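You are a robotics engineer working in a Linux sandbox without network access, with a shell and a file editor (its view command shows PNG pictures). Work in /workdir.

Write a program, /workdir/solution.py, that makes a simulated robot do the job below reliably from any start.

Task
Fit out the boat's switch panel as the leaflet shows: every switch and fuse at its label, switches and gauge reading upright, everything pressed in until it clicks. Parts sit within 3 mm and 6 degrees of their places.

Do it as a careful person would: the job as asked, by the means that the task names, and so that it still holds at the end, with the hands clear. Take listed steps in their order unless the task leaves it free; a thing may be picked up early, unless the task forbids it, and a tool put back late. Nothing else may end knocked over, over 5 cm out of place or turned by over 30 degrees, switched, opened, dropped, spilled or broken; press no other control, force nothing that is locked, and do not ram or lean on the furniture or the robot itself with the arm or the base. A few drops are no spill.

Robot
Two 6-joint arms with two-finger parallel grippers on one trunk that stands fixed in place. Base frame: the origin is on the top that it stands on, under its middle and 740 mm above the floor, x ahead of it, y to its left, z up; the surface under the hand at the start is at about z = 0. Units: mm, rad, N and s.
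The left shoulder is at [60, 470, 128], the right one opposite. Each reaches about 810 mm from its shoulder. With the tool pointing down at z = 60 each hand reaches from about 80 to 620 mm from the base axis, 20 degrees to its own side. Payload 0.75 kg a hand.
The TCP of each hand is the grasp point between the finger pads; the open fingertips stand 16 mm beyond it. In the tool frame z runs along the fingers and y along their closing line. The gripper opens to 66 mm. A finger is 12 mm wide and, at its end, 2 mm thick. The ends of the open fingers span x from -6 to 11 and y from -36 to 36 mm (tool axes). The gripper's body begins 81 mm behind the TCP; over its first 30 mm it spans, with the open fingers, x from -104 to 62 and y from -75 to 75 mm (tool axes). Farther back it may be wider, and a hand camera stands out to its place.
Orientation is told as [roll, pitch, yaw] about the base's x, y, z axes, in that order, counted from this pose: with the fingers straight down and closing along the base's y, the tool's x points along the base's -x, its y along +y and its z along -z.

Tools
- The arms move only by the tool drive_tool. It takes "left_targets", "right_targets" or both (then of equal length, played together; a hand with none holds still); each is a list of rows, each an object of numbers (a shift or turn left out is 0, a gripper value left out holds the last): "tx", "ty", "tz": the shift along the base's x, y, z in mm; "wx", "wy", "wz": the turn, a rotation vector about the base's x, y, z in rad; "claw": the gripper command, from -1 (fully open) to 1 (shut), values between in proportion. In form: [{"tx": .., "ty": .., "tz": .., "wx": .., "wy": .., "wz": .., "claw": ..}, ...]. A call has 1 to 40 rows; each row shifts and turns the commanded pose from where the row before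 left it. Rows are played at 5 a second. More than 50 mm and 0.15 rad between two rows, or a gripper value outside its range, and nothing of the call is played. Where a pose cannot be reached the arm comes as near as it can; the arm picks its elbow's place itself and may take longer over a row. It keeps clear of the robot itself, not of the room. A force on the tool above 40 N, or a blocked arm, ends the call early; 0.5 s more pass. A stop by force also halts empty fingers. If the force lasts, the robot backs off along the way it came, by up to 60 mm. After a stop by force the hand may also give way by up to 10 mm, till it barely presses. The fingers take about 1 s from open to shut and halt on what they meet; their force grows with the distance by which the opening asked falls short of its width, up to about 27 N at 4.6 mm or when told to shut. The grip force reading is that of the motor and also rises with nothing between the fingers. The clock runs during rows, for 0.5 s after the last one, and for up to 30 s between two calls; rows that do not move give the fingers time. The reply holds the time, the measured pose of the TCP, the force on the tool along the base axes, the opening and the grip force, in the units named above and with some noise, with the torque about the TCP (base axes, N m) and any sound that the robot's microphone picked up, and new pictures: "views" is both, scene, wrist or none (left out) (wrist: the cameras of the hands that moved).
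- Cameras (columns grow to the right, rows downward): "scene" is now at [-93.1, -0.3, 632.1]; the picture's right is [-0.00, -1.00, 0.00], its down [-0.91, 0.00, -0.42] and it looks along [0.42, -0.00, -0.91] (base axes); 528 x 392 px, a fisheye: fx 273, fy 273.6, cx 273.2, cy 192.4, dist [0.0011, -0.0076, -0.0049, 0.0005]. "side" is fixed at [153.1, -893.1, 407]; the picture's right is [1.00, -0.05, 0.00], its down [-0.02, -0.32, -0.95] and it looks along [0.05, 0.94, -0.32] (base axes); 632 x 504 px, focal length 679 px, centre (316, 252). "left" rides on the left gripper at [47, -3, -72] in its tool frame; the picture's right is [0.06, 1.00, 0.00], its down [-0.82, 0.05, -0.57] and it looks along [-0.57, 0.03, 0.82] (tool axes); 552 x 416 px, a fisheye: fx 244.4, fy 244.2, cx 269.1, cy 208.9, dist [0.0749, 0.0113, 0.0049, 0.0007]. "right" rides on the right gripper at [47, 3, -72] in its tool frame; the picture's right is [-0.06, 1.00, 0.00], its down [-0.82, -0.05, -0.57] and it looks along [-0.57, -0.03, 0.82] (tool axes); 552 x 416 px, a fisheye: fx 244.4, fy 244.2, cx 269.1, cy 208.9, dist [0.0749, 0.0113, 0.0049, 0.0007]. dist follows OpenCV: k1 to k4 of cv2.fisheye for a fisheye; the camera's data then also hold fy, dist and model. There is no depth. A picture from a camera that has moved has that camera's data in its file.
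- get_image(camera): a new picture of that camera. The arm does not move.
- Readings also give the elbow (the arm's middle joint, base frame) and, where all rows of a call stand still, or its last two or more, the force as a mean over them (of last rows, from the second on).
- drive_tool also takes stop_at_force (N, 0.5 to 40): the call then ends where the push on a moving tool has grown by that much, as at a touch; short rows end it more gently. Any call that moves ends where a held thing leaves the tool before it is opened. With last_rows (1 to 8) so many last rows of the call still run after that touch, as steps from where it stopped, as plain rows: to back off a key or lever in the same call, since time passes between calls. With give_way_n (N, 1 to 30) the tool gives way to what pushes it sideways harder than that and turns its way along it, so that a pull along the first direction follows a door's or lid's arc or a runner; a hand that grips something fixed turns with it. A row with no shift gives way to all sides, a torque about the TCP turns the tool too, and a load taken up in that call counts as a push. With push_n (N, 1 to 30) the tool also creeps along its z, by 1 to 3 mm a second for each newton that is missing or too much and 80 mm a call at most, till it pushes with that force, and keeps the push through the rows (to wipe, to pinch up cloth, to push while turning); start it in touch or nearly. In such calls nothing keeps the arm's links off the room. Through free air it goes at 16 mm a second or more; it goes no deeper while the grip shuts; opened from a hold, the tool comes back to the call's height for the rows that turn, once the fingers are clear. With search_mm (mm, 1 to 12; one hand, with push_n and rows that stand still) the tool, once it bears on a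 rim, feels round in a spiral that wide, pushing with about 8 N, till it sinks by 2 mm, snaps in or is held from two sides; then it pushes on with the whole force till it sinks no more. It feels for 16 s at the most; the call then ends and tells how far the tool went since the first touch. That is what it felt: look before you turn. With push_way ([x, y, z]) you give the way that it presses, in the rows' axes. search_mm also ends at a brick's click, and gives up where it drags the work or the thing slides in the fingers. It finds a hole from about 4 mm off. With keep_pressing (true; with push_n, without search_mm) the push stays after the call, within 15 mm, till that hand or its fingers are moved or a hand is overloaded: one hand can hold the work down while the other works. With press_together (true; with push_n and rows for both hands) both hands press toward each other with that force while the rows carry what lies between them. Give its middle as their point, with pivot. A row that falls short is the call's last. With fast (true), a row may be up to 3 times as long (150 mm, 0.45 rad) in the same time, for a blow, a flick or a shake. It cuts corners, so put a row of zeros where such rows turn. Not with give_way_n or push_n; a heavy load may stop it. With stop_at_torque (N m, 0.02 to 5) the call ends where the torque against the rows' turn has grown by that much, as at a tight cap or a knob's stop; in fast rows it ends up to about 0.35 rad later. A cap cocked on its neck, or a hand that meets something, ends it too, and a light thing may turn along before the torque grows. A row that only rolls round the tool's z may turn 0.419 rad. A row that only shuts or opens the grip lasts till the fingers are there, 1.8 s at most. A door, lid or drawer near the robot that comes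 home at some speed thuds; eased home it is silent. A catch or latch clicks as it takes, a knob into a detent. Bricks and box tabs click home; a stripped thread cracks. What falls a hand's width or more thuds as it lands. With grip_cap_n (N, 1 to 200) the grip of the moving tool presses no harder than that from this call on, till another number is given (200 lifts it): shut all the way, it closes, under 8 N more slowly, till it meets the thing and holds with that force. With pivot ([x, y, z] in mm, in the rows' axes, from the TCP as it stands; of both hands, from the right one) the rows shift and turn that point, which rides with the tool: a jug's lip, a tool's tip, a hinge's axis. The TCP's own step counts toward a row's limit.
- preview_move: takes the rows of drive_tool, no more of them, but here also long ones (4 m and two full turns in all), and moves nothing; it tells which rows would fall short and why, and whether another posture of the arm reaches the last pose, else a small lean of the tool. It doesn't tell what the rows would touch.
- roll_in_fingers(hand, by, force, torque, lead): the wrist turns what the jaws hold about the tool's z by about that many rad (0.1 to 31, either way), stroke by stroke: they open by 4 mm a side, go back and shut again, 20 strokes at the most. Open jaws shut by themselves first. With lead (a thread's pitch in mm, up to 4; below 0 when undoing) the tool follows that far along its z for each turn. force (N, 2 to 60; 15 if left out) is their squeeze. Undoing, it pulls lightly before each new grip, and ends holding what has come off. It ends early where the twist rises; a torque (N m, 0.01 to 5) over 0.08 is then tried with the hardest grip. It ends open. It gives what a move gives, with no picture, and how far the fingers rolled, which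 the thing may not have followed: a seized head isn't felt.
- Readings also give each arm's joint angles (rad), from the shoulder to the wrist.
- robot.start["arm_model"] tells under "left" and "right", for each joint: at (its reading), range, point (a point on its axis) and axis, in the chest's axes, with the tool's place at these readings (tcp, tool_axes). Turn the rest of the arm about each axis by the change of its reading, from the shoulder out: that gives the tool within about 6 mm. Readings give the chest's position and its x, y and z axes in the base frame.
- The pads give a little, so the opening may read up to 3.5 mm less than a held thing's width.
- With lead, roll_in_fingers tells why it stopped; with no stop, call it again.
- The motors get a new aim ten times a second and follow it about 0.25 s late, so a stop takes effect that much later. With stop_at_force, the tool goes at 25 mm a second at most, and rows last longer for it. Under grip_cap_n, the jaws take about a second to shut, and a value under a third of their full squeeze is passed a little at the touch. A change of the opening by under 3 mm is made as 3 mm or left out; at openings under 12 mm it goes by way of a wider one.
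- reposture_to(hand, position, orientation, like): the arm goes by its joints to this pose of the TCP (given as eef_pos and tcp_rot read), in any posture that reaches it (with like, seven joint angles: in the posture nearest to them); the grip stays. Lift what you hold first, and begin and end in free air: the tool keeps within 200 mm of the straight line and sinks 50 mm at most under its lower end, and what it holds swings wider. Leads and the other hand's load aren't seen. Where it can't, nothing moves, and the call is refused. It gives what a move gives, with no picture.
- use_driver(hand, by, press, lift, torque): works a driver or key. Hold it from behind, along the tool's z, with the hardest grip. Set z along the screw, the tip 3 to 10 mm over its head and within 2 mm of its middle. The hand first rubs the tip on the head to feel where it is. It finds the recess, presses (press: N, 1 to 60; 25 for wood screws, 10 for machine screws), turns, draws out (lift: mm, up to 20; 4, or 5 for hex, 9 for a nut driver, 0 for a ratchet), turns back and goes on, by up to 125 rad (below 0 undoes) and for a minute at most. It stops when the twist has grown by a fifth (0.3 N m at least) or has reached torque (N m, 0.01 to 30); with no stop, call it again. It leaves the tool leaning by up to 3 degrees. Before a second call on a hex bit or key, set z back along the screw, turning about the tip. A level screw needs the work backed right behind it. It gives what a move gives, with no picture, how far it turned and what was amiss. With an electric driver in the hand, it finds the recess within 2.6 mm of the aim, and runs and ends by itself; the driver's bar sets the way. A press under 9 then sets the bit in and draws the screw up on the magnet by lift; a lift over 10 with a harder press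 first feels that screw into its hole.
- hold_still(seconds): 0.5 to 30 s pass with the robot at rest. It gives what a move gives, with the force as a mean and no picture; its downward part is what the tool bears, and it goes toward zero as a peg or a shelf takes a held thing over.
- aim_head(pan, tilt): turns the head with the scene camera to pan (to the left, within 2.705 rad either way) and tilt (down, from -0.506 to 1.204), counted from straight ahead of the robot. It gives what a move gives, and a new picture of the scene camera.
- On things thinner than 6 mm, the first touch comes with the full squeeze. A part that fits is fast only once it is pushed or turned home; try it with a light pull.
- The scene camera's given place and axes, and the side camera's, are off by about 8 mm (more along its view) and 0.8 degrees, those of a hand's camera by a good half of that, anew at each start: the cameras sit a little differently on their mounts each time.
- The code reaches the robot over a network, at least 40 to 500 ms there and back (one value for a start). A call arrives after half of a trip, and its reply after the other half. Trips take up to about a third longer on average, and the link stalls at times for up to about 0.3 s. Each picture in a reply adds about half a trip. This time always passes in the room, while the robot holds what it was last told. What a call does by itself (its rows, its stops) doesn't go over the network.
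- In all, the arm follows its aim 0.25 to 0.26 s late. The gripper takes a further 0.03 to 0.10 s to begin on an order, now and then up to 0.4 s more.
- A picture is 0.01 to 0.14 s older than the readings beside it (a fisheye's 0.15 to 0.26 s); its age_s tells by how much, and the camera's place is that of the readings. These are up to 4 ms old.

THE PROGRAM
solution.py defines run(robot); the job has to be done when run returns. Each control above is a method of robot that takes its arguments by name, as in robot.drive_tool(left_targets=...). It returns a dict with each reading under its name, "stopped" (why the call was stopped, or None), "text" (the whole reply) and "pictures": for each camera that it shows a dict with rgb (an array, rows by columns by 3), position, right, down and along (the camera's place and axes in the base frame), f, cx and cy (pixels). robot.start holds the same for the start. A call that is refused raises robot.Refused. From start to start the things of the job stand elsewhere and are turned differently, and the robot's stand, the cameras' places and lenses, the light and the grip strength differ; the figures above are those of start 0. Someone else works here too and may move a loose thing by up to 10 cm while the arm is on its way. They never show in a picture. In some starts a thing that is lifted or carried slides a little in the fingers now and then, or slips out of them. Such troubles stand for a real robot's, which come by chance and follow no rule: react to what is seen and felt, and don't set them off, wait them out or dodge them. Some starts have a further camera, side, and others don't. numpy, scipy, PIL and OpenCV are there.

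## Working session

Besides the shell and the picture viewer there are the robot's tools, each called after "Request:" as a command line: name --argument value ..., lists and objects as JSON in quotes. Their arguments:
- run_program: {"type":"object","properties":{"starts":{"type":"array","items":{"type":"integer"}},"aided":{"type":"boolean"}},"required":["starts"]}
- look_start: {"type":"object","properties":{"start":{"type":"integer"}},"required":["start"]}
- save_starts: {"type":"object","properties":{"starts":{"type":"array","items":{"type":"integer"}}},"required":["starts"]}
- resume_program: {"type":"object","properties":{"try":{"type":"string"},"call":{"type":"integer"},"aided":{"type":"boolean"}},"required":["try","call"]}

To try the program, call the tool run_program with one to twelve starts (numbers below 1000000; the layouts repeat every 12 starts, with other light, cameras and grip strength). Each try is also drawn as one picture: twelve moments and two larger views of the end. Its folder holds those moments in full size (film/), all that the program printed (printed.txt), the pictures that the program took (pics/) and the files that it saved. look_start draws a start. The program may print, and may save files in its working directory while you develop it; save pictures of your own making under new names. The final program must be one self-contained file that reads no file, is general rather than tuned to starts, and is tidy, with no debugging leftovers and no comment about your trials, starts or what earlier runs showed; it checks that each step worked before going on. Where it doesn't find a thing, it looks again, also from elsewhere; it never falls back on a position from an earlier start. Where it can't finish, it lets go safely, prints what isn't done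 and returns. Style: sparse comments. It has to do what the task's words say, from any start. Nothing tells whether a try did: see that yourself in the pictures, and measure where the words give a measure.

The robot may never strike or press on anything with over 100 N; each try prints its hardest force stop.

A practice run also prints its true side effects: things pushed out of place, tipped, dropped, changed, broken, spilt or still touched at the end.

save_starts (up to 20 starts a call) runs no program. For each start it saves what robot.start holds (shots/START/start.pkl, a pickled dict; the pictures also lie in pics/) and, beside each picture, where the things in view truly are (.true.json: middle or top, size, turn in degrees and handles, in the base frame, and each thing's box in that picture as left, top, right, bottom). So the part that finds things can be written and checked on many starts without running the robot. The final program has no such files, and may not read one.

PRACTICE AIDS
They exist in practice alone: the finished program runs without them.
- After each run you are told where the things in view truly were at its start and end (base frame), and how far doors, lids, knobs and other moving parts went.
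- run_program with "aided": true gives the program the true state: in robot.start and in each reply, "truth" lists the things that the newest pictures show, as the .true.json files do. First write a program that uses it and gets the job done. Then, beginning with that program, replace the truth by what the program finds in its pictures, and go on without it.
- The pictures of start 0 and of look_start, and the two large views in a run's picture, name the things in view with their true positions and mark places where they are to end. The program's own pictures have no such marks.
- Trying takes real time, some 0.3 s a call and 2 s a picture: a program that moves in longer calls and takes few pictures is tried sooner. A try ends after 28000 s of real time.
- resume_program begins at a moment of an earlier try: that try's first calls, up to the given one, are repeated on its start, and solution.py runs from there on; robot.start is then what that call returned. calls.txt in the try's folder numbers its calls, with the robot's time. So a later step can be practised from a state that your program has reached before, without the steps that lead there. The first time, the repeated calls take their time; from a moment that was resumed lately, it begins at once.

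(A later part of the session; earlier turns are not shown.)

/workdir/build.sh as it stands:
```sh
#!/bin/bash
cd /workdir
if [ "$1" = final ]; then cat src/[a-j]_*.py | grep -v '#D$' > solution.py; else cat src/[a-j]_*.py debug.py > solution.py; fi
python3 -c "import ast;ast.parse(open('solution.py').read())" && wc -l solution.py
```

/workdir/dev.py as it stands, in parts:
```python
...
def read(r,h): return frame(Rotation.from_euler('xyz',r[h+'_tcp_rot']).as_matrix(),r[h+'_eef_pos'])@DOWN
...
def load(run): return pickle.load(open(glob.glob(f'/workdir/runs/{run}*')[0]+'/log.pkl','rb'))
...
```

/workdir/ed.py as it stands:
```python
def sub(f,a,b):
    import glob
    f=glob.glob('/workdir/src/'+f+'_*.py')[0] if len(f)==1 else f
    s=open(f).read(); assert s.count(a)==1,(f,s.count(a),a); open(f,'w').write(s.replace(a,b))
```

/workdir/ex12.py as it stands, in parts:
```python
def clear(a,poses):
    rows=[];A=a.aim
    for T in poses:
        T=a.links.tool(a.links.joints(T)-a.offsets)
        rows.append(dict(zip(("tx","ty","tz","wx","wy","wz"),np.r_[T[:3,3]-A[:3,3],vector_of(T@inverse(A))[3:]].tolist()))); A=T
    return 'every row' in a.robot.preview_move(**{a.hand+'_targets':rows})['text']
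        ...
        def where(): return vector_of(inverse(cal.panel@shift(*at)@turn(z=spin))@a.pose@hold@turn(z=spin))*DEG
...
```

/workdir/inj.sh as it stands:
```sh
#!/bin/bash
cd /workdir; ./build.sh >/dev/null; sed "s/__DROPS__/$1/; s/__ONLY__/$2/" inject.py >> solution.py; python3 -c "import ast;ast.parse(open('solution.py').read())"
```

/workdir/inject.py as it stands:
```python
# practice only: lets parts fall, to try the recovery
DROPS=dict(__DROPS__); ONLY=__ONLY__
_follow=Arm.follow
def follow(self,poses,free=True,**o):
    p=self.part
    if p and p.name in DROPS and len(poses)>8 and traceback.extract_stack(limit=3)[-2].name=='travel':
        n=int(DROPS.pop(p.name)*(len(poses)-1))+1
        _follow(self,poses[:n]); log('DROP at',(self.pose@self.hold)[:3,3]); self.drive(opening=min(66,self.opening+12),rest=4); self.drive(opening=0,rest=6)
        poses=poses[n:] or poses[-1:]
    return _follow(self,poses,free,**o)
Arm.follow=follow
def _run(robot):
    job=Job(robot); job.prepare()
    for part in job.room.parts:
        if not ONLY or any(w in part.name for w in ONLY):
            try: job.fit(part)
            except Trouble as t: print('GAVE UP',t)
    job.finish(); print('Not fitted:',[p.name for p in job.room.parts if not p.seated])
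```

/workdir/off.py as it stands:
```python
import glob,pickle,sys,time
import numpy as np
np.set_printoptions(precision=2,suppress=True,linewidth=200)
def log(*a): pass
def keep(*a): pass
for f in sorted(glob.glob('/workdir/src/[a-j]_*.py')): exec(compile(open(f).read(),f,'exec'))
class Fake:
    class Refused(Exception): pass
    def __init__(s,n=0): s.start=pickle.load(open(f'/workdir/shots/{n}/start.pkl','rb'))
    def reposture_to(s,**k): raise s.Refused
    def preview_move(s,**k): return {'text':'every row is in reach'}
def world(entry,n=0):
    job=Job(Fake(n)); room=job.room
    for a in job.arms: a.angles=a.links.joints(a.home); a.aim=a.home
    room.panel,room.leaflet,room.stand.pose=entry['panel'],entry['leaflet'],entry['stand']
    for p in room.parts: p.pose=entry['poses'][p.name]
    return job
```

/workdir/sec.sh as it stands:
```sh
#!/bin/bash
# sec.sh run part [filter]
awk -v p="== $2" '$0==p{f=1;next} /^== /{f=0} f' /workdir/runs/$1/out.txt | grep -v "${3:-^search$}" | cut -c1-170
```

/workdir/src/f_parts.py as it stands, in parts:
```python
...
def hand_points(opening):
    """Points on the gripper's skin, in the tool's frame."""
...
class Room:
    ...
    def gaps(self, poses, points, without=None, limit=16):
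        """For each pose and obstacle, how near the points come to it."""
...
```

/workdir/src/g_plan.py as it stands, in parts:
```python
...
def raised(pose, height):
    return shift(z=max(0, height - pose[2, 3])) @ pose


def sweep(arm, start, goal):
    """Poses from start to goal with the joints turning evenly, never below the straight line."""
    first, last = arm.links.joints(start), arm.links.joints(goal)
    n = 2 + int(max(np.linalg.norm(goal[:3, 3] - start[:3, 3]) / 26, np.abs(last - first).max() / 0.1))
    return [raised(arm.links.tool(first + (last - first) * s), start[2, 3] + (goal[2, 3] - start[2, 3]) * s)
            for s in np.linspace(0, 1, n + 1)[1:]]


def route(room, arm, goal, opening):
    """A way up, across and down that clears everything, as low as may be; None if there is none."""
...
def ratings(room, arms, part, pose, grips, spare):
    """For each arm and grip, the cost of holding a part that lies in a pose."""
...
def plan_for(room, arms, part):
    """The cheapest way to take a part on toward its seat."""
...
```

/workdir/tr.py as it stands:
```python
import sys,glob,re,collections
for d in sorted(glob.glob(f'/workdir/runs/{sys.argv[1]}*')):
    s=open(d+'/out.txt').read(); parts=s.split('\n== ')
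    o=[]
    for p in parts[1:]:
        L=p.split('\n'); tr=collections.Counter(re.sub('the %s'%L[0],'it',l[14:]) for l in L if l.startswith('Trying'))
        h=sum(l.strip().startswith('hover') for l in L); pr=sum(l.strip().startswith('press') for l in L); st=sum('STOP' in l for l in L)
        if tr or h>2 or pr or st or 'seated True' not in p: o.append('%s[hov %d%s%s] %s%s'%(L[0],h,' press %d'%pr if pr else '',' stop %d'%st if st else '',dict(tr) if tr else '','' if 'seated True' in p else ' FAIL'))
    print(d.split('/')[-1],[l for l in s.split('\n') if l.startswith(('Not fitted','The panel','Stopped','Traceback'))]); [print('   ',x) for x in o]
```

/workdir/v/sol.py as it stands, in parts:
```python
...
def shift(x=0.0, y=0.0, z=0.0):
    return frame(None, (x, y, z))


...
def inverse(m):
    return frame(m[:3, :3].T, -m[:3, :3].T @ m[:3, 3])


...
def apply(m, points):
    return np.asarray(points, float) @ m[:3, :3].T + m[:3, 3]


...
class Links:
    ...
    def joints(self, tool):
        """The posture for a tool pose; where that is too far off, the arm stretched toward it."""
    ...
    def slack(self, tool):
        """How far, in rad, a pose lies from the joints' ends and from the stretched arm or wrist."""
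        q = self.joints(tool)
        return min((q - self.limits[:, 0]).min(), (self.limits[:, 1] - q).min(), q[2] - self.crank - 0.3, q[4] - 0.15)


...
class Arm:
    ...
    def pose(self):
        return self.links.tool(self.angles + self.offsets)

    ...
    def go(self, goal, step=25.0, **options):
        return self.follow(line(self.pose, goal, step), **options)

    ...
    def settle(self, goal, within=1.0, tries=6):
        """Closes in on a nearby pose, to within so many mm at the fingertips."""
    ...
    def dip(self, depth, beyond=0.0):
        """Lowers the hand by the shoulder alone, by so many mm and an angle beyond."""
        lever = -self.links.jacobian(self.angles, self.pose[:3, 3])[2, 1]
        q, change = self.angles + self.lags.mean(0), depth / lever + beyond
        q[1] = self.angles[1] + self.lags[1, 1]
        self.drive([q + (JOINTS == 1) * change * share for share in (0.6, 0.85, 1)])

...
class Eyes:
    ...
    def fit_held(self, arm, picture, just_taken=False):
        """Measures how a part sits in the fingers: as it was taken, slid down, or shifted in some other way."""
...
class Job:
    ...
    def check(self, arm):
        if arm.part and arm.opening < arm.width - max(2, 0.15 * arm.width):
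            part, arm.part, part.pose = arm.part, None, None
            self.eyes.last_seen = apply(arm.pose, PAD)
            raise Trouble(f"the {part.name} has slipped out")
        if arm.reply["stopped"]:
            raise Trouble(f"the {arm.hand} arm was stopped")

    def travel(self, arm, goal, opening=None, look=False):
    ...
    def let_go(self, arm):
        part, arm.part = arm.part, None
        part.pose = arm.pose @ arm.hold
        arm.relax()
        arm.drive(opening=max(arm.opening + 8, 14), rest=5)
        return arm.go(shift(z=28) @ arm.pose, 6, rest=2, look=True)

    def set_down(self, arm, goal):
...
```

Request:
run_program --starts '[1,3,6,8]'

```text
start 1: the program ran to its end; ended at 1048 s after 604 calls; force stops 0; side effects: none; picture: runs/045_start1/film.png
truly, at the start (base frame, mm): red rocker switch middle [134.0, 267.0, 18.0], turned -124.0 degrees; white rocker switch middle [40.0, 123.0, 18.0], turned -74.0 degrees; blue rocker switch middle [241.0, 224.0, 18.0], turned -105.0 degrees; green rocker switch middle [215.0, 166.0, 18.0], turned -108.0 degrees; yellow rocker switch middle [316.0, 211.0, 18.0], turned -112.0 degrees; orange fuse middle [197.0, -246.0, 17.0], turned -96.0 degrees; purple fuse middle [265.0, -253.0, 17.0], turned -96.0 degrees; red fuse middle [129.0, -239.0, 17.0], turned -96.0 degrees; yellow fuse middle [231.0, -250.0, 17.0], turned -96.0 degrees; blue fuse middle [163.0, -243.0, 17.0], turned -96.0 degrees; volt gauge middle [46.0, -306.0, 17.0], turned -98.0 degrees; power outlet middle [162.0, -354.0, 20.0], turned -84.0 degrees; rubber dust cap middle [246.0, -346.0, 12.0], turned -97.0 degrees; switch panel leaflet middle [486.0, -136.0, 133.0], turned -74.0 degrees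; fuse stand middle [197.0, -246.0, 7.0], turned -6.0 degrees
truly, at the end (base frame, mm): red rocker switch middle [225.0, 72.0, 46.0], turned -90.0 degrees; white rocker switch middle [225.0, 30.0, 46.0], turned -90.0 degrees; blue rocker switch middle [241.0, 224.0, 18.0], turned -105.0 degrees; green rocker switch middle [215.0, 166.0, 18.0], turned -108.0 degrees; yellow rocker switch middle [225.0, -96.0, 46.0], turned -90.0 degrees; orange fuse middle [197.0, -246.0, 17.0], turned -96.0 degrees; purple fuse middle [265.0, -253.0, 17.0], turned -96.0 degrees; red fuse middle [129.0, -239.0, 17.0], turned -96.0 degrees; yellow fuse middle [231.0, -250.0, 17.0], turned -96.0 degrees; blue fuse middle [163.0, -243.0, 17.0], turned -96.0 degrees; volt gauge middle [-20.0, -229.0, 17.0], turned -102.0 degrees; power outlet middle [186.0, -148.0, 38.0], turned 134.0 degrees; rubber dust cap middle [186.0, -148.0, 61.0], turned 164.0 degrees; fuse stand middle [197.0, -246.0, 7.0], turned -6.0 degrees; switch panel leaflet middle [486.0, -136.0, 133.0], turned -74.0 degrees; motor rotor middle [235.0, -840.0, 50.0], turned -80.0 degrees

start 3: the program ran to its end; ended at 1052 s after 522 calls; force stops 0; side effects: none; picture: runs/045_start3/film.png
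truly, at the start (base frame, mm): red rocker switch middle [35.0, 196.0, 18.0], turned -93.0 degrees; white rocker switch middle [-3.0, 147.0, 18.0], turned -69.0 degrees; blue rocker switch middle [143.0, 278.0, 18.0], turned -93.0 degrees; green rocker switch middle [118.0, 223.0, 18.0], turned -86.0 degrees; yellow rocker switch middle [273.0, 129.0, 18.0], turned -113.0 degrees; orange fuse middle [189.0, -191.0, 17.0], turned -93.0 degrees; purple fuse middle [257.0, -194.0, 17.0], turned -93.0 degrees; red fuse middle [121.0, -188.0, 17.0], turned -93.0 degrees; yellow fuse middle [223.0, -192.0, 17.0], turned -93.0 degrees; blue fuse middle [155.0, -189.0, 17.0], turned -93.0 degrees; volt gauge middle [46.0, -222.0, 17.0], turned -58.0 degrees; power outlet middle [100.0, -312.0, 20.0], turned -78.0 degrees; rubber dust cap middle [260.0, -280.0, 12.0], turned -87.0 degrees; switch panel leaflet middle [467.0, -39.0, 133.0], turned -90.0 degrees; fuse stand middle [189.0, -191.0, 7.0], turned -3.0 degrees
truly, at the end (base frame, mm): red rocker switch middle [175.0, 122.0, 46.0], turned -90.0 degrees; white rocker switch middle [175.0, 80.0, 46.0], turned -91.0 degrees; blue rocker switch middle [143.0, 278.0, 18.0], turned -93.0 degrees; green rocker switch middle [118.0, 223.0, 18.0], turned -86.0 degrees; yellow rocker switch middle [175.0, -46.0, 46.0], turned -90.0 degrees; orange fuse middle [189.0, -191.0, 17.0], turned -93.0 degrees; purple fuse middle [257.0, -194.0, 17.0], turned -93.0 degrees; red fuse middle [121.0, -187.0, 17.0], turned -93.0 degrees; yellow fuse middle [223.0, -192.0, 17.0], turned -93.0 degrees; blue fuse middle [155.0, -189.0, 17.0], turned -93.0 degrees; volt gauge middle [194.0, -98.0, 41.0], turned -90.0 degrees; power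 outlet middle [136.0, -98.0, 38.0], turned 119.0 degrees; rubber dust cap middle [136.0, -98.0, 61.0], turned 97.0 degrees; fuse stand middle [189.0, -190.0, 7.0], turned -3.0 degrees; motor rotor middle [185.0, -790.0, 50.0], turned -80.0 degrees; rotor holder middle [185.0, -820.0, 10.0], turned -90.0 degrees

start 6: the program ran to its end; ended at 1199 s after 669 calls; force stops 1, the hardest at 40 N; side effects: none; picture: runs/045_start6/film.png
truly, at the start (base frame, mm): red rocker switch middle [291.0, -181.0, 18.0], turned 69.0 degrees; white rocker switch middle [214.0, -262.0, 18.0], turned 69.0 degrees; blue rocker switch middle [67.0, -305.0, 18.0], turned 83.0 degrees; green rocker switch middle [220.0, -199.0, 18.0], turned 110.0 degrees; yellow rocker switch middle [3.0, -138.0, 18.0], turned 111.0 degrees; orange fuse middle [221.0, 201.0, 17.0], turned 82.0 degrees; purple fuse middle [154.0, 210.0, 17.0], turned 82.0 degrees; red fuse middle [289.0, 192.0, 17.0], turned 82.0 degrees; yellow fuse middle [188.0, 206.0, 17.0], turned 82.0 degrees; blue fuse middle [255.0, 196.0, 17.0], turned 82.0 degrees; volt gauge middle [78.0, 225.0, 17.0], turned 135.0 degrees; power outlet middle [163.0, 285.0, 20.0], turned 61.0 degrees; rubber dust cap middle [10.0, 252.0, 12.0], turned 60.0 degrees; fuse stand middle [221.0, 201.0, 7.0], turned 172.0 degrees
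truly, at the end (base frame, mm): red rocker switch middle [125.0, -122.0, 46.0], turned 90.0 degrees; white rocker switch middle [125.0, -80.0, 46.0], turned 90.0 degrees; blue rocker switch middle [67.0, -305.0, 18.0], turned 83.0 degrees; green rocker switch middle [220.0, -199.0, 18.0], turned 110.0 degrees; yellow rocker switch middle [125.0, 46.0, 46.0], turned 90.0 degrees; orange fuse middle [221.0, 201.0, 17.0], turned 82.0 degrees; purple fuse middle [154.0, 210.0, 17.0], turned 82.0 degrees; red fuse middle [289.0, 192.0, 17.0], turned 82.0 degrees; yellow fuse middle [188.0, 206.0, 17.0], turned 82.0 degrees; blue fuse middle [255.0, 196.0, 17.0], turned 82.0 degrees; volt gauge middle [106.0, 98.0, 41.0], turned 90.0 degrees; power outlet middle [164.0, 98.0, 38.0], turned 93.0 degrees; rubber dust cap middle [164.0, 98.0, 61.0], turned 101.0 degrees; fuse stand middle [221.0, 201.0, 7.0], turned 172.0 degrees; motor rotor middle [115.0, 790.0, 50.0], turned 100.0 degrees

start 8: the program ran to its end; ended at 1050 s after 588 calls; force stops 0; side effects: none; picture: runs/045_start8/film.png
truly, at the start (base frame, mm): red rocker switch middle [24.0, 207.0, 18.0], turned -68.0 degrees; white rocker switch middle [23.0, 146.0, 18.0], turned -94.0 degrees; blue rocker switch middle [107.0, 245.0, 18.0], turned -109.0 degrees; green rocker switch middle [185.0, 216.0, 18.0], turned -108.0 degrees; yellow rocker switch middle [294.0, 97.0, 18.0], turned -57.0 degrees; orange fuse middle [207.0, -195.0, 17.0], turned -99.0 degrees; purple fuse middle [274.0, -206.0, 17.0], turned -99.0 degrees; red fuse middle [140.0, -184.0, 17.0], turned -99.0 degrees; yellow fuse middle [240.0, -200.0, 17.0], turned -99.0 degrees; blue fuse middle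 [173.0, -189.0, 17.0], turned -99.0 degrees; volt gauge middle [61.0, -169.0, 17.0], turned -70.0 degrees; power outlet middle [54.0, -269.0, 20.0], turned -62.0 degrees; rubber dust cap middle [136.0, -333.0, 12.0], turned -95.0 degrees; switch panel leaflet middle [497.0, -37.0, 133.0], turned -97.0 degrees; fuse stand middle [207.0, -195.0, 7.0], turned -9.0 degrees
truly, at the end (base frame, mm): red rocker switch middle [175.0, 122.0, 46.0], turned -90.0 degrees; white rocker switch middle [175.0, 80.0, 46.0], turned -90.0 degrees; blue rocker switch middle [107.0, 245.0, 18.0], turned -109.0 degrees; green rocker switch middle [185.0, 216.0, 18.0], turned -108.0 degrees; yellow rocker switch middle [175.0, -46.0, 46.0], turned -90.0 degrees; orange fuse middle [207.0, -195.0, 17.0], turned -99.0 degrees; purple fuse middle [274.0, -206.0, 17.0], turned -99.0 degrees; red fuse middle [140.0, -184.0, 17.0], turned -99.0 degrees; yellow fuse middle [240.0, -200.0, 17.0], turned -99.0 degrees; blue fuse middle [173.0, -189.0, 17.0], turned -99.0 degrees; volt gauge middle [194.0, -98.0, 41.0], turned -91.0 degrees; power outlet middle [136.0, -98.0, 38.0], turned -46.0 degrees; rubber dust cap middle [136.0, -98.0, 61.0], turned 28.0 degrees; fuse stand middle [207.0, -195.0, 7.0], turned -9.0 degrees; motor rotor middle [185.0, -790.0, 50.0], turned -80.0 degrees; rotor holder middle [185.0, -820.0, 10.0], turned -90.0 degrees
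```

```bash
cd /workdir && python3 tr.py 045 | cut -c1-330
```

```text
045_start1 ["Not fitted: ['blue switch', 'green switch', 'orange fuse', 'purple fuse', 'red fuse', 'yellow fuse', 'blue fuse', 'gauge']"]
    red switch[hov 1] {'it has slipped out.': 1}
    white switch[hov 1] {'it has slipped out.': 1}
    yellow switch[hov 1] {'it has slipped out.': 1}
    gauge[hov 0] {'it has slipped out.': 1, 'there is no clear way for the right arm.': 11} FAIL
    outlet[hov 1] {'it has slipped out.': 1}
    dust cap[hov 1] {'it has slipped out.': 1}
045_start3 ["Not fitted: ['blue switch', 'green switch', 'orange fuse', 'purple fuse', 'red fuse', 'yellow fuse', 'blue fuse']"]
    red switch[hov 1] {'it has slipped out.': 1}
    white switch[hov 1] {'it has slipped out.': 1}
    yellow switch[hov 1] {'it has slipped out.': 1}
    gauge[hov 1] {'it has slipped out.': 1}
    outlet[hov 1] {'it has slipped out.': 1, 'there is no clear way for the right arm.': 2}
    dust cap[hov 1] {'it has slipped out.': 1}
045_start6 ["Not fitted: ['blue switch', 'green switch', 'orange fuse', 'purple fuse', 'red fuse', 'yellow fuse', 'blue fuse']"]
    red switch[hov 1] {'it has slipped out.': 1}
    white switch[hov 1] {'it has slipped out.': 1}
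    yellow switch[hov 1 stop 1] {'it has slipped out.': 1}
    gauge[hov 1] {'it has slipped out.': 1}
    outlet[hov 1] {'it has slipped out.': 1}
    dust cap[hov 1] {'it has slipped out.': 1}
045_start8 ["Not fitted: ['blue switch', 'green switch', 'orange fuse', 'purple fuse', 'red fuse', 'yellow fuse', 'blue fuse']"]
    red switch[hov 1] {'it has slipped out.': 1}
    white switch[hov 2] {'it has slipped out.': 1}
    yellow switch[hov 1] {'it has slipped out.': 1}
    gauge[hov 1] {'it has slipped out.': 1}
    outlet[hov 1] {'it has slipped out.': 1, 'there is no clear way for the right arm.': 2}
    dust cap[hov 1] {'it has slipped out.': 1}
```

```bash
cd /workdir && ./sec.sh 045_start1 gauge | cut -c1-140 | head -24; echo -----; ./sec.sh 045_start3 outlet | cut -c1-140 | head -28; echo -----; ./sec.sh 045_start6 "yellow switch" | cut -c1-170 | head -48
```

```text
plan right 60 0.00 49.50 True True [ 243.3 -147.6 24. ] 0
pre 0.82 [ 0.2 0.8 0.3 -0. 0. 0. ]
marks 0.83 -97.50
plan right 195 0.00 49.50 True True [ 243.3 -147.6 24. ] 0
pre 0.75 [ 0.2 -0.1 0.3 0. 0. -0. ]
marks 0.85 0.00
grip 34.30 [-0.3 -0. -0.6 0.1 -0.2 -0.1]
hold firm q 0.93 like 0.94 merit 6.86 [-0.4 0.2 -0.6 0. -0.3 -0. ]
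DROP at [ 66.4 -269.5 67.8]
Trying again: the gauge has slipped out.
overview 0.72
stand 0.57
search gauge 0.56
plan right 0 0.90 49.50 False True [ 60. -140. 0.] 0
Trying again: there is no clear way for the right arm.
overview 0.72
stand 0.57
plan right 0 0.90 49.50 False True [ 60. -140. 0.] 0
Trying again: there is no clear way for the right arm.
overview 0.73
stand 0.57
plan right 0 0.90 49.50 False True [ 60. -140. 0.] 0
Trying again: there is no clear way for the right arm.
overview 0.72
-----
plan right 105 0.00 49.90 True True [140.5 -97.7 18. ] 0
pre 0.96 [-1. 1.6 -0.2 0.2 0. -0. ]
plan right 90 0.00 49.90 True True [140.5 -97.7 18. ] 0
pre 0.97 [ 0.5 -0. 0.1 0.2 -0.1 0. ]
grip 34.10 [ 0.2 -0.2 0.1 0.1 -0.3 -0. ]
hold firm q 0.68 like 0.56 merit 5.46 [-0.4 0.1 0.1 0. -0.6 -0. ]
DROP at [ 112.6 -260.5 114.7]
*** thud 642.30
Trying again: the outlet has slipped out.
overview 0.70
stand 0.59
search outlet 0.68
plan right 255 -0.30 49.90 True True [140.5 -97.7 18. ] 0
Trying again: there is no clear way for the right arm.
overview 0.70
stand 0.60
plan right 255 -0.30 49.90 True True [140.5 -97.7 18. ] 0
Trying again: there is no clear way for the right arm.
overview 0.69
stand 0.60
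plan right 300 -0.30 49.90 True True [140.5 -97.7 18. ] 0
pre 0.66 [-11.3 -18.5 14.3 -30.4 79.5 34.3]
plan right 0 -0.80 42.30 False False [ 176.5 -309.7 14.1] 83
pre 0.89 [ 0.1 0.3 1.3 -0.1 -0.3 -0.2]
plan right 0 -0.80 42.30 False False [ 176.5 -309.7 14.1] 83
pre 0.57 [-1.2 1. -7.6 2.4 -0.2 -0.4]
plan right 0 -0.80 42.30 False False [ 176.5 -309.7 14.1] 83
pre 0.66 [ 0.6 -0.5 3.1 -1.7 -0.8 0.5]
-----
plan right 0 0.10 53 True True [129.8 44.5 28. ] 0
pre 0.87 [ 1.8 -1.3 0.5 0.1 0. -0.5]
marks 0.76265365 0.00
plan right 0 0.10 53 True True [129.8 44.5 28. ] 0
pre 0.91 [-0.1 0.6 0.2 0.1 -0. 0.2]
marks 0.69548666 0.00
grip 37.80 [-1.1 -1. 0.1 0.1 -0.4 -0. ]
hold firm q 0.73 like 0.90 merit 6.91 [-1.7 -0.2 0.5 0.2 0.1 -0.1]
DROP at [ 247.6 -410. 153.8]
*** thud 337.70
Trying again: the yellow switch has slipped out.
overview 0.75
stand 0.62
search yellow switch 0.47
plan right 0 -0.70 49.60 False False [300.2 42.4 10. ] 85
pre 0.94 [0.6 0.5 0.3 0. 0.1 0.2]
plan right 0 -0.70 49.60 False False [300.2 42.4 10. ] 85
pre 0.94 [-0.1 0.4 0.7 0.1 0.3 0.1]
grip 35.00 [ 0.9 0.2 -0.1 -0.4 -0.2 -0. ]
hold firm q 0.57 like 0.71 merit 5.68 [-0.2 0. 0.3 0.1 1.1 -0.1]
hold firm q 0.74 like 0.29 merit 4.82 [-0.2 -0.1 0.4 0.1 0.9 -0. ]
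hold LOOSE q 0.79 like 0.52 merit 5.38 [-1.7 -0.2 1.6 0.2 22.1 0.1]
STOP stopped in row 5 (right hand): the force on the tool passed its limit at 40 N (the readings are from after the stop); the commanded pose is now the measured one 388.
pre 0.56 [ 5.7 13.1 62.6 125.5 2.8 -11.2]
marks 0.6142909 0.00
plan left 0 0.90 53 False True [380. 300. 0.] 0
pre 0.69 [ -0.4 -40.7 -22.6 9.1 0.2 1.3]
plan left 0 0.90 53 False True [380. 300. 0.] 0
pre 0.86 [-0.6 -0. -0.2 -0.3 1.3 0.1]
plan right 180 -0.60 53 False True [300. 60. 0.] 0
pre 0.59 [-0.3 -1. 0.3 1. 3. 0. ]
marks 0.799981 0.00
grip 37.80 [ 0.5 -0.9 -1.3 0.2 -0.2 -0.1]
hold firm q 0.40 like 0.13 merit 4.03 [-0.8 0.3 -0.3 -0.2 0.2 -0.1]
hold LOOSE q 0.40 like 0.50 merit 4.96 [-1. -0.3 0.8 -0.2 -1.7 -0.2]
hold firm q 0.74 like 0.22 merit 5.16 [-0.1 0.1 0.6 -0.1 1. -0. ]
hold loose q 0.77 like 0.23 merit 5.21 [-0.3 0.1 0.8 -0.4 1.9 -0.1]
pre 0.89 [ 0.6 -1.8 0. 0. -0. -1.1]
marks 0.80280316 0.00
plan left 180 0.00 53 True True [129.8 44.5 28. ] 0
pre 0.87 [ 1.9 -0.8 0.5 -0. -0. 0.2]
marks 0.8559083 0.00
plan left 180 0.00 53 True True [129.8 44.5 28. ] 0
pre 0.92 [-0.1 -0.1 -0.2 -0. 0. -0.1]
marks 0.83606774 0.00
grip 37.80 [-0.3 0.8 -0.6 0.1 0.1 0.1]
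hold firm q 0.79 like 0.96 merit 7.09 [-0.5 0.2 0.2 -0. 0.4 -0.1]
panel q 0.84 sup 560 [-0.1 -0.3 -0.1 -0. 0. 0. ]
```

```bash
cd /workdir && cat > t_k.py <<'E'
exec(open('off.py').read())
for run,name in (('045_start1','gauge'),('045_start3','outlet'),('045_start8','outlet')):
    L=pickle.load(open(f'runs/{run}/log.pkl','rb'))
    out=open(f'runs/{run}/out.txt').read()
    sc=[i for i,e in enumerate(L) if e['tag']=='scene']
    # scene entries that follow one another: a failed route in between
    idx=[i for i,j in zip(sc[1:],sc) if i-j==1 and i>20]
    e=L[idx[0]]; job=world(e,int(run.split('start')[1])); room=job.room; part=[p for p in room.parts if p.name==name][0]
    plan=plan_for(room,job.arms,part); arm=plan.arm
    goal=shift(z=55)@part.pose@plan.grip.pose
    print(run,part.pose[:3,3],part.pose[2,2],plan.grip.angle,plan.grip.slant,'q',arm.links.joints(goal),'slack',arm.links.slack(goal))
    print(' route',route(room,arm,goal,plan.opening) is not None)
    start,points=arm.pose,hand_points(66)
    for height in (0,100,130,180,220):
        stops=[raised(start,height),raised(goal,height)]; across=[stops[0]]+sweep(arm,*stops)
        g=room.gaps(across,points,None,60); print('  ',height,g.min().round(1),g.min(0).argmin(),g.min(1).argmin(),len(across),g[:,0].min().round(),min(map(arm.links.slack,across[1:])).round(2))
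print(arm.links.limits)
E
OMP_NUM_THREADS=1 python3 t_k.py; sed -n 1,30p g12.py
```

```text
045_start1 [ -12.92 -242.32   13.81] 0.16590744256939563 0.0 0.9 q [ 1.91  0.2   1.9  -0.03  1.55 -0.04] slack 0.6538055547549491
 route False
   0 -4.2 2 18 20 60.0 0.65
   100 -2.0 2 19 20 60.0 0.6
   130 -4.9 2 19 20 60.0 0.51
   180 -6.2 2 19 20 60.0 0.35
   220 -3.8 2 19 20 60.0 0.22
045_start3 [  9.58 -73.     0.01] 0.9999999987814168 4.4505895925855405 -0.3 q [ 1.77  0.04  1.99 -0.18  0.85 -2.58] slack 0.4733878930020534
 route False
   0 5.4 2 25 27 60.0 0.47
   100 5.4 2 25 27 60.0 0.47
   130 8.3 2 26 28 60.0 0.45
   180 8.8 2 27 28 60.0 0.42
   220 10.8 2 27 28 60.0 0.4
045_start8 [ -32.05 -169.17   38.34] -0.9999876755579431 3.665191429188092 -0.8 q [ 2.11  0.43  1.65 -0.36  1.78 -0.45] slack 0.4143239667163281
 route False
   0 -23.0 2 18 22 60.0 0.41
   100 -24.2 2 18 22 60.0 0.39
   130 -28.9 2 18 22 60.0 0.31
   180 -29.9 2 18 22 60.0 0.18
   220 -24.0 2 18 22 60.0 0.06
[[-3.05  3.05]
 [-1.82  1.22]
 [ 0.03  3.11]
 [-3.05  3.05]
 [-1.83  2.2 ]
 [-3.05  3.05]]
from dev import *
# g12.py run:part:tag:idx  close crops, plain and with the believed corners
out=[]
for a in sys.argv[1:]:
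    run,name,tag,idx=a.split(':'); K=[k for k in load(run) if k['tag']==tag and (k['part'] or '').startswith(name)]
    for i in map(int,idx.split(',')):
        k=K[i]; v,parts=review(k); p=parts[k['part']]; pic=v.picture
        X=k['tool']@k['hold'] if tag=='held' else p.pose
        c=v.pixel(apply(X,p.centre))
        for pts in (None,v.pixel(apply(X,p.corners))):
            im=draw(pic,None,4,(*c,38),0.8,pts); cv2.putText(im,'%s %s %d'%(name,tag,i),(3,14),0,0.5,(0,255,255),1); out.append(im)
mont(out,'v/a.png',4)
```

```bash
cd /workdir && OMP_NUM_THREADS=1 python3 g12.py 045_start6:yellow:held:1,2 045_start6:yellow:pre:4,5 && python3 - <<'E'
import pickle,numpy as np
np.set_printoptions(precision=1,suppress=True,linewidth=200)
for t in pickle.load(open('runs/045_start6/trace.pkl','rb')):
    if 376<t['time']<398 and t['hand']=='right': print(t['time'],t['by'][-3:],t['pose'][:3,3],'tilt',round(np.degrees(np.arccos(-t['pose'][2,2]))),'x up' if t['pose'][2,0]>0 else 'x down',t['force'],t['opening'])
E
```

```text
376.4 ['go', 'follow', 'follow'] [ 217.  -469.4   69.1] tilt 40 x up [ 0.1 -0.3 -8.2] 35.0
383.8 ['travel', 'follow', 'follow'] [299.9  38.   31.7] tilt 56 x down [1.  0.8 4.4] 35.0
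386.8 ['go', 'follow', 'follow'] [307.5  39.   46.8] tilt 81 x down [ -7.8 -14.4  33.7] 35.0
388.6 ['set_down', 'settle', 'step'] [307.8  40.1  47.5] tilt 82 x down [-1.6  0.1 -0.9] 35.0
390.0 ['fit', 'set_down', 'dip'] [308.6  40.1  48.2] tilt 82 x down [ -9.  -14.2  23.5] 35.0
391.1 ['set_down', 'let_go', 'relax'] [308.2  40.5  48.4] tilt 82 x down [-1.1 -1.4  2.5] 35.0
392.9 ['fit', 'set_down', 'let_go'] [308.2  40.6  48.3] tilt 82 x down [-0.4 -1.2  1. ] 43.0
394.9 ['go', 'follow', 'follow'] [307.7  39.1  78.8] tilt 82 x down [ 7.2  8.5 -9.7] 43.0
```

View /workdir/v/a.png

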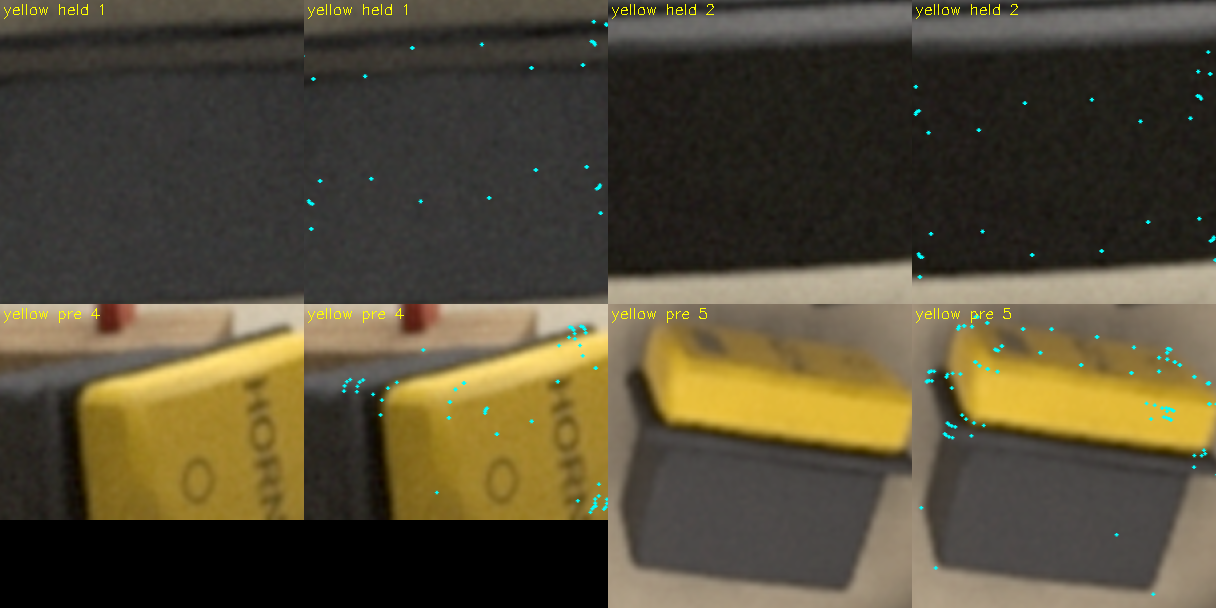

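```bash
cd /workdir && cat > patches/p_exit.py <<'E'
from ed import sub
sub('g', '''    """How tight it is around the fingers in each pose."""
    points = hand_points(opening)
    gaps = np.minimum(room.gaps(poses, points, part), room.gaps(shift(z=30) @ poses, points, part))
    return np.where(gaps.min(1) < 1.2, np.inf, 2.5 * np.exp(-np.maximum(gaps, 0) / 2).sum(1))
''', '''    """How tight it is around the fingers in each pose; infinite where they touch or have no way out."""
    there, leaving, low, high = (room.gaps(shift(z=z) @ poses, hand_points(opening), part) for z in (0, 30, 65, 170))
    gaps, shut_in = np.minimum(there, leaving), np.maximum(low.min(1), high.min(1)) < 15
    return np.where((gaps.min(1) < 1.2) | shut_in, np.inf, 2.5 * np.exp(-np.maximum(gaps, 0) / 2).sum(1))
''')
sub('j', '''    def set_down(self, arm, goal):
        part = arm.part
        self.eyes.fit_held(arm, self.travel(arm, shift(z=16) @ goal @ inverse(arm.hold), look=True))
        above = shift(z=4) @ goal @ inverse(arm.hold)
        arm.go(above, 4)
        arm.settle(above, 1.5)
        arm.dip(4, 0.008)
        picture = self.let_go(arm)
        part.pose, part.refuted = goal, []
''', '''    def set_down(self, arm, goal, tool):
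        """Lowers a part onto the table, with the tool kept at the tilt that is known to be clear."""
        part = arm.part
        self.eyes.fit_held(arm, self.travel(arm, shift(z=16) @ tool, look=True))
        above = shift(z=4 - min(apply(tool @ arm.hold, part.corners)[:, 2].min(), 3)) @ tool
        arm.go(above, 4)
        self.check(arm)
        arm.settle(above, 1.5)
        arm.dip(4, 0.008)
        picture = self.let_go(arm)
        part.pose, part.refuted = goal, []
''')
sub('j', "return self.set_down(arm, goal)", "return self.set_down(arm, goal, tool)")
sub('j', "self.set_down(part.plan.arm, part.plan.goal)", "self.set_down(part.plan.arm, part.plan.goal, part.plan.goal @ part.plan.grip.pose)")
E
PYTHONPATH=. python3 patches/p_exit.py; cat > t_k.py <<'E'
exec(open('off.py').read())
for run,name in (('045_start1','gauge'),('045_start3','outlet'),('045_start8','outlet')):
    L=pickle.load(open(f'runs/{run}/log.pkl','rb'))
    sc=[i for i,e in enumerate(L) if e['tag']=='scene']
    idx=[i for i,j in zip(sc[1:],sc) if i-j==1 and i>20]
    e=L[idx[0]]; job=world(e,int(run.split('start')[1])); room=job.room; part=[p for p in room.parts if p.name==name][0]
    print(run)
    for step in range(4):
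        t=time.time(); plan=plan_for(room,job.arms,part)
        print('  ',round(time.time()-t,1), plan and (plan.arm.hand,round(np.degrees(plan.grip.angle)),float(plan.grip.slant),plan.grip.by_head,plan.goal[:3,3],round(float(plan.goal[2,2]),2),plan.to_seat,[route(room,plan.arm,shift(z=55)@p@plan.grip.pose,plan.opening) is not None for p in (part.pose,plan.goal)]))
        if not plan or plan.to_seat: break
        part.pose=plan.goal
E
OMP_NUM_THREADS=1 python3 t_k.py
```

```text
045_start1
   0.1 ('right', 165, -0.8, True, array([  60., -140.,    0.]), 1.0, False, [True, True])
   0.4 ('right', 30, 0.0, True, array([ 243.31, -147.61,   24.01]), 1.0, True, [True, True])
045_start3
   0.4 ('right', 300, -0.3, True, array([140.5 , -97.65,  18.05]), 1.0, True, [True, True])
045_start8
   1.6 ('right', 210, -0.8, False, array([ 329.54, -316.66,   14.1 ]), 0.13, False, [False, True])
   0.2 ('right', 30, -0.6, True, array([ 320., -300.,    0.]), 1.0, False, [True, True])
   2.1 ('right', 120, 0.0, True, array([134.15, -97.4 ,  17.98]), 1.0, True, [True, True])
```

```bash
cd /workdir && cat > patches/p_via.py <<'E'
from ed import sub
sub('g', '''    for detour, height in itertools.product((False, True), (0, 70, 85, 100, 115, 130, 150, 180, 220)):
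        stops = [raised(start, height), *[arm.home] * detour, raised(goal, height)]
''', '''    drawn_back = [shift(*0.35 * (arm.home - pose)[:2, 3]) @ pose for pose in (start, goal)]
    for detour, height in itertools.product(([], [arm.home], drawn_back), (0, 70, 85, 100, 115, 130, 150, 180, 220)):
        stops = [raised(pose, height) for pose in (start, *detour, goal)]
''')
E
PYTHONPATH=. python3 patches/p_via.py; OMP_NUM_THREADS=1 python3 t_k.py | tail -4; ./inj.sh "{'orange fuse':0.0,'purple fuse':0.1,'red fuse':0.2,'yellow fuse':0.0,'blue fuse':0.3}" "['fuse']"
```

```text
045_start8
   1.6 ('right', 210, -0.8, False, array([ 329.54, -316.66,   14.1 ]), 0.13, False, [True, True])
   0.2 ('right', 30, -0.6, True, array([ 320., -300.,    0.]), 1.0, False, [True, True])
   2.1 ('right', 120, 0.0, True, array([134.15, -97.4 ,  17.98]), 1.0, True, [True, True])
```

Request:
run_program --starts '[2,5,9]'

```text
start 2: the program ran to its end; ended at 3184 s after 1505 calls; force stops 0; side effects: none; picture: runs/046_start2/film.png
truly, at the start (base frame, mm): red rocker switch middle [162.0, 300.0, 18.0], turned -124.0 degrees; white rocker switch middle [90.0, 181.0, 18.0], turned -69.0 degrees; blue rocker switch middle [169.0, 203.0, 18.0], turned -62.0 degrees; green rocker switch middle [357.0, 109.0, 18.0], turned -88.0 degrees; yellow rocker switch middle [300.0, 186.0, 18.0], turned -94.0 degrees; orange fuse middle [347.0, -171.0, 17.0], turned -76.0 degrees; purple fuse middle [413.0, -155.0, 17.0], turned -76.0 degrees; red fuse middle [281.0, -188.0, 17.0], turned -76.0 degrees; yellow fuse middle [380.0, -163.0, 17.0], turned -76.0 degrees; blue fuse middle [314.0, -180.0, 17.0], turned -76.0 degrees; volt gauge middle [195.0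, -316.0, 17.0], turned -107.0 degrees; power outlet middle [174.0, -234.0, 20.0], turned -122.0 degrees; rubber dust cap middle [437.0, -301.0, 12.0], turned -60.0 degrees; fuse stand middle [347.0, -172.0, 7.0], turned 14.0 degrees; switch panel leaflet middle [601.0, 56.0, 133.0], turned -93.0 degrees
truly, at the end (base frame, mm): red rocker switch middle [162.0, 300.0, 18.0], turned -124.0 degrees; white rocker switch middle [90.0, 181.0, 18.0], turned -69.0 degrees; blue rocker switch middle [169.0, 203.0, 18.0], turned -62.0 degrees; green rocker switch middle [357.0, 109.0, 18.0], turned -88.0 degrees; yellow rocker switch middle [300.0, 186.0, 18.0], turned -94.0 degrees; orange fuse middle [229.0, 123.0, 65.0], turned -95.0 degrees; purple fuse middle [404.0, -159.0, 16.0], turned -76.0 degrees; red fuse middle [258.0, 36.0, 53.0], turned -89.0 degrees; yellow fuse middle [300.0, -41.0, 12.0], turned 105.0 degrees; blue fuse middle [232.0, -47.0, 62.0], turned -111.0 degrees; volt gauge middle [195.0, -316.0, 17.0], turned -107.0 degrees; power outlet middle [174.0, -234.0, 20.0], turned -122.0 degrees; rubber dust cap middle [437.0, -301.0, 12.0], turned -60.0 degrees; fuse stand middle [350.0, -172.0, 7.0], turned 12.0 degrees; motor rotor middle [285.0, -790.0, 50.0], turned -80.0 degrees; rotor holder middle [285.0, -820.0, 10.0], turned -90.0 degrees

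start 5: the program ran to its end; ended at 1035 s after 596 calls; force stops 0; side effects: none; picture: runs/046_start5/film.png
truly, at the start (base frame, mm): red rocker switch middle [47.0, 262.0, 18.0], turned -85.0 degrees; white rocker switch middle [0.0, 216.0, 18.0], turned -99.0 degrees; blue rocker switch middle [156.0, 317.0, 18.0], turned -88.0 degrees; green rocker switch middle [118.0, 211.0, 18.0], turned -113.0 degrees; yellow rocker switch middle [304.0, 216.0, 18.0], turned -74.0 degrees; orange fuse middle [158.0, -201.0, 17.0], turned -90.0 degrees; purple fuse middle [226.0, -201.0, 17.0], turned -90.0 degrees; red fuse middle [90.0, -201.0, 17.0], turned -90.0 degrees; yellow fuse middle [192.0, -201.0, 17.0], turned -90.0 degrees; blue fuse middle [124.0, -201.0, 17.0], turned -90.0 degrees; volt gauge middle [-6.0, -164.0, 17.0], turned -116.0 degrees; power outlet middle [84.0, -320.0, 20.0], turned -96.0 degrees; rubber dust cap middle [204.0, -306.0, 12.0], turned -117.0 degrees; switch panel leaflet middle [448.0, -77.0, 133.0], turned -80.0 degrees; fuse stand middle [158.0, -201.0, 7.0], turned 0.0 degrees
truly, at the end (base frame, mm): red rocker switch middle [47.0, 262.0, 18.0], turned -85.0 degrees; white rocker switch middle [0.0, 216.0, 18.0], turned -99.0 degrees; blue rocker switch middle [156.0, 317.0, 18.0], turned -88.0 degrees; green rocker switch middle [118.0, 211.0, 18.0], turned -113.0 degrees; yellow rocker switch middle [304.0, 216.0, 18.0], turned -74.0 degrees; orange fuse middle [197.0, -162.0, 3.0], turned -99.0 degrees; purple fuse middle [133.0, 80.0, 59.0], turned -90.0 degrees; red fuse middle [56.0, -64.0, 3.0], turned -73.0 degrees; yellow fuse middle [133.0, -4.0, 59.0], turned -91.0 degrees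; blue fuse middle [106.0, -40.0, 51.0], turned 164.0 degrees; volt gauge middle [-6.0, -164.0, 17.0], turned -116.0 degrees; power outlet middle [84.0, -320.0, 20.0], turned -96.0 degrees; rubber dust cap middle [204.0, -306.0, 12.0], turned -117.0 degrees; fuse stand middle [160.0, -198.0, 7.0], turned 0.0 degrees; motor rotor middle [185.0, -790.0, 50.0], turned -80.0 degrees; switch panel leaflet middle [448.0, -77.0, 133.0], turned -80.0 degrees

start 9: the program ran to its end; ended at 1032 s after 497 calls; force stops 0; side effects: none; picture: runs/046_start9/film.png
truly, at the start (base frame, mm): red rocker switch middle [190.0, -283.0, 18.0], turned 91.0 degrees; white rocker switch middle [305.0, -112.0, 18.0], turned 109.0 degrees; blue rocker switch middle [180.0, -233.0, 18.0], turned 122.0 degrees; green rocker switch middle [229.0, -107.0, 18.0], turned 103.0 degrees; yellow rocker switch middle [87.0, -226.0, 18.0], turned 63.0 degrees; orange fuse middle [174.0, 188.0, 17.0], turned 96.0 degrees; purple fuse middle [106.0, 181.0, 17.0], turned 96.0 degrees; red fuse middle [241.0, 195.0, 17.0], turned 96.0 degrees; yellow fuse middle [140.0, 185.0, 17.0], turned 96.0 degrees; blue fuse middle [208.0, 192.0, 17.0], turned 96.0 degrees; volt gauge middle [200.0, 267.0, 17.0], turned 64.0 degrees; power outlet middle [-5.0, 226.0, 20.0], turned 124.0 degrees; rubber dust cap middle [85.0, 267.0, 12.0], turned 70.0 degrees; fuse stand middle [174.0, 188.0, 7.0], turned -174.0 degrees
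truly, at the end (base frame, mm): red rocker switch middle [190.0, -283.0, 18.0], turned 91.0 degrees; white rocker switch middle [305.0, -112.0, 18.0], turned 109.0 degrees; blue rocker switch middle [180.0, -233.0, 18.0], turned 122.0 degrees; green rocker switch middle [229.0, -107.0, 18.0], turned 103.0 degrees; yellow rocker switch middle [87.0, -226.0, 18.0], turned 63.0 degrees; orange fuse middle [167.0, -122.0, 59.0], turned 90.0 degrees; purple fuse middle [167.0, -80.0, 59.0], turned 90.0 degrees; red fuse middle [167.0, -38.0, 59.0], turned 90.0 degrees; yellow fuse middle [119.0, 264.0, 3.0], turned -175.0 degrees; blue fuse middle [360.0, 262.0, 3.0], turned -60.0 degrees; volt gauge middle [200.0, 267.0, 17.0], turned 64.0 degrees; power outlet middle [-5.0, 226.0, 20.0], turned 124.0 degrees; rubber dust cap middle [85.0, 267.0, 12.0], turned 70.0 degrees; fuse stand middle [178.0, 190.0, 7.0], turned -174.0 degrees; motor rotor middle [115.0, 790.0, 50.0], turned 100.0 degrees
```

```bash
cd /workdir && python3 tr.py 046 | cut -c1-330; grep -h DROP runs/046*/out.txt | tr '\n' ' '
```

```text
046_start2 ["Not fitted: ['red switch', 'white switch', 'blue switch', 'green switch', 'yellow switch', 'orange fuse', 'purple fuse', 'red fuse', 'yellow fuse', 'blue fuse', 'gauge', 'outlet', 'dust cap']"]
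    orange fuse[hov 1] {'it has slipped out.': 1, 'it is not in its seat.': 1, 'there is no grip for it.': 3} FAIL
    purple fuse[hov 0] {'it has slipped out.': 1, 'it is not where it was.': 5, 'it is not to be found.': 2} FAIL
    red fuse[hov 2] {'it has slipped out.': 1, 'it is not seen twice in one place.': 2, 'it is not in its seat.': 1, 'it is not where it was.': 4, 'it is not to be found.': 2} FAIL
    yellow fuse[hov 1] {'it has slipped out.': 1, 'it is not where it was.': 4, 'it sits askew in the fingers.': 1, 'it is not in its seat.': 1, 'it is not to be found.': 2} FAIL
    blue fuse[hov 2] {'it has slipped out.': 1, 'there is no grip for it.': 3, 'it is not where it was.': 1} FAIL
046_start5 ["Not fitted: ['red switch', 'white switch', 'blue switch', 'green switch', 'yellow switch', 'orange fuse', 'red fuse', 'blue fuse', 'gauge', 'outlet', 'dust cap']"]
    orange fuse[hov 0] {'it has slipped out.': 1, 'there is no grip for it.': 4} FAIL
    purple fuse[hov 1] {'it has slipped out.': 1}
    red fuse[hov 0] {'it has slipped out.': 1, 'there is no grip for it.': 4} FAIL
    yellow fuse[hov 2] {'it has slipped out.': 1, 'it is not where it was.': 3}
    blue fuse[hov 1] {'it has slipped out.': 1, 'it is not where it was.': 1, 'it is not in its seat.': 1, 'there is no grip for it.': 3} FAIL
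046_start9 ["Not fitted: ['red switch', 'white switch', 'blue switch', 'green switch', 'yellow switch', 'yellow fuse', 'blue fuse', 'gauge', 'outlet', 'dust cap']"]
    orange fuse[hov 1 press 4] {'it has slipped out.': 1}
    purple fuse[hov 1] {'it has slipped out.': 1}
    red fuse[hov 2] {'it has slipped out.': 1}
    yellow fuse[hov 0] {'it has slipped out.': 1, 'there is no grip for it.': 4} FAIL
    blue fuse[hov 0] {'it has slipped out.': 1, 'there is no grip for it.': 4} FAIL
DROP at [ 354.4 -164. 51. ] DROP at [ 420.2 -147.3 58. ] DROP at [ 293.3 -157.8 59.1] DROP at [ 390.1 -154.1 58.7] DROP at [ 316.4 -152.4 74.5] DROP at [ 156.4 -199.6 54.2] DROP at [ 224.3 -200.5 55.1] DROP at [ 95.9 -156.1 68.9] DROP at [ 192. -196.1 57.5] DROP at [ 125.2 -179. 61.6] DROP at [174.8 186. 54.4] DROP at [109.2 180.4 55.2] DROP at [245.8 172.6 58.8] DROP at [144.3 182.8 58.3] DROP at [207.7 170.4 60.8] 
```

```bash
cd /workdir && cat > t_k.py <<'E'
exec(open('off.py').read())
import collections
for run,name in (('046_start5','orange fuse'),('046_start5','red fuse'),('046_start9','yellow fuse'),('046_start9','blue fuse'),('046_start5','blue fuse')):
    L=pickle.load(open(f'runs/{run}/log.pkl','rb'))
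    e=[e for e in L if e['tag']=='pre' and e['part']==name][-1]
    job=world(e,int(run.split('start')[1])); room=job.room; arms=job.arms; part=[p for p in room.parts if p.name==name][0]
    print(run,name,apply(part.pose,part.centre),'axis',part.pose[:3,2])
    taking=np.array([ratings(room,arms,part,part.pose,part.grips,s) for s in (14,8,5)]).min(0)
    print('  take',[[(round(float(g.slant),1),g.by_corner) for g,c in zip(part.grips,t) if c<np.inf] for t in taking])
    G=[g for g in part.grips if g.by_corner]
    gp=room.gaps(part.pose@np.array([g.pose for g in G]),hand_points(24.2),part)
    print('  ',[(float(g.slant),int(x.argmin()),round(float(x.min()),1)) for g,x in zip(G,gp) if (part.pose@g.pose)[2,2]<-0.55])
    plan=plan_for(room,arms,part); print('  plan',plan and (plan.grip.slant,plan.to_seat))
E
OMP_NUM_THREADS=1 python3 t_k.py | cut -c1-330
```

```text
046_start5 orange fuse [ 195.62 -163.23    2.75] axis [-0.99  0.12  0.03]
  take [[], []]
   [(-0.6, 3, -21.7), (-0.7, 3, -19.0), (-0.8, 3, -17.8), (-0.9, 3, -14.0), (-1.2, 3, -10.8), (-1.5, 3, -9.4), (0.6, 0, -27.1), (0.7, 3, -22.6), (0.8, 3, -19.3), (0.9, 3, -18.0), (1.2, 3, -11.4), (1.5, 3, -9.8)]
  plan None
046_start5 red fuse [ 54.64 -65.36   2.64] axis [-0.95 -0.31  0.  ]
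  take [[], []]
   [(-0.6, 2, -31.0), (-0.7, 2, -28.1), (-0.8, 2, -31.6), (-0.9, 2, -29.4), (-1.2, 2, -26.6), (-1.5, 2, -21.8), (0.6, 0, -30.7), (0.7, 2, -31.2), (0.8, 2, -28.4), (0.9, 2, -32.1), (1.2, 2, -30.8), (1.5, 2, -27.4)]
  plan None
046_start9 yellow fuse [118.1  263.27   2.78] axis [ 0.07 -1.    0.01]
  take [[], []]
   [(-0.6, 3, -6.2), (-0.7, 3, -3.9), (-0.8, 3, -0.5), (-0.9, 23, 0.8), (-1.2, 23, -0.6), (-1.5, 23, -2.3), (0.6, 0, -30.0), (0.7, 0, -15.8), (0.8, 3, -12.3), (0.9, 3, -13.3), (1.2, 23, -0.5), (1.5, 23, -2.4)]
  plan None
046_start9 blue fuse [359.3  258.88   1.35] axis [0.87 0.49 0.02]
  take [[], []]
   [(-0.6, 0, 0.6), (-0.7, 0, 0.6), (-0.8, 0, 0.6), (-0.9, 0, 0.6), (-1.2, 0, 0.7), (-1.5, 0, 0.8), (0.6, 0, -29.5), (0.7, 0, -15.3), (0.8, 0, -0.9), (0.9, 0, 0.9), (1.2, 0, 0.9), (1.5, 0, 0.8)]
  plan None
046_start5 blue fuse [101.02 -20.93   9.6 ] axis [-0.57 -0.82  0.01]
  take [[], []]
   []
  plan None
```

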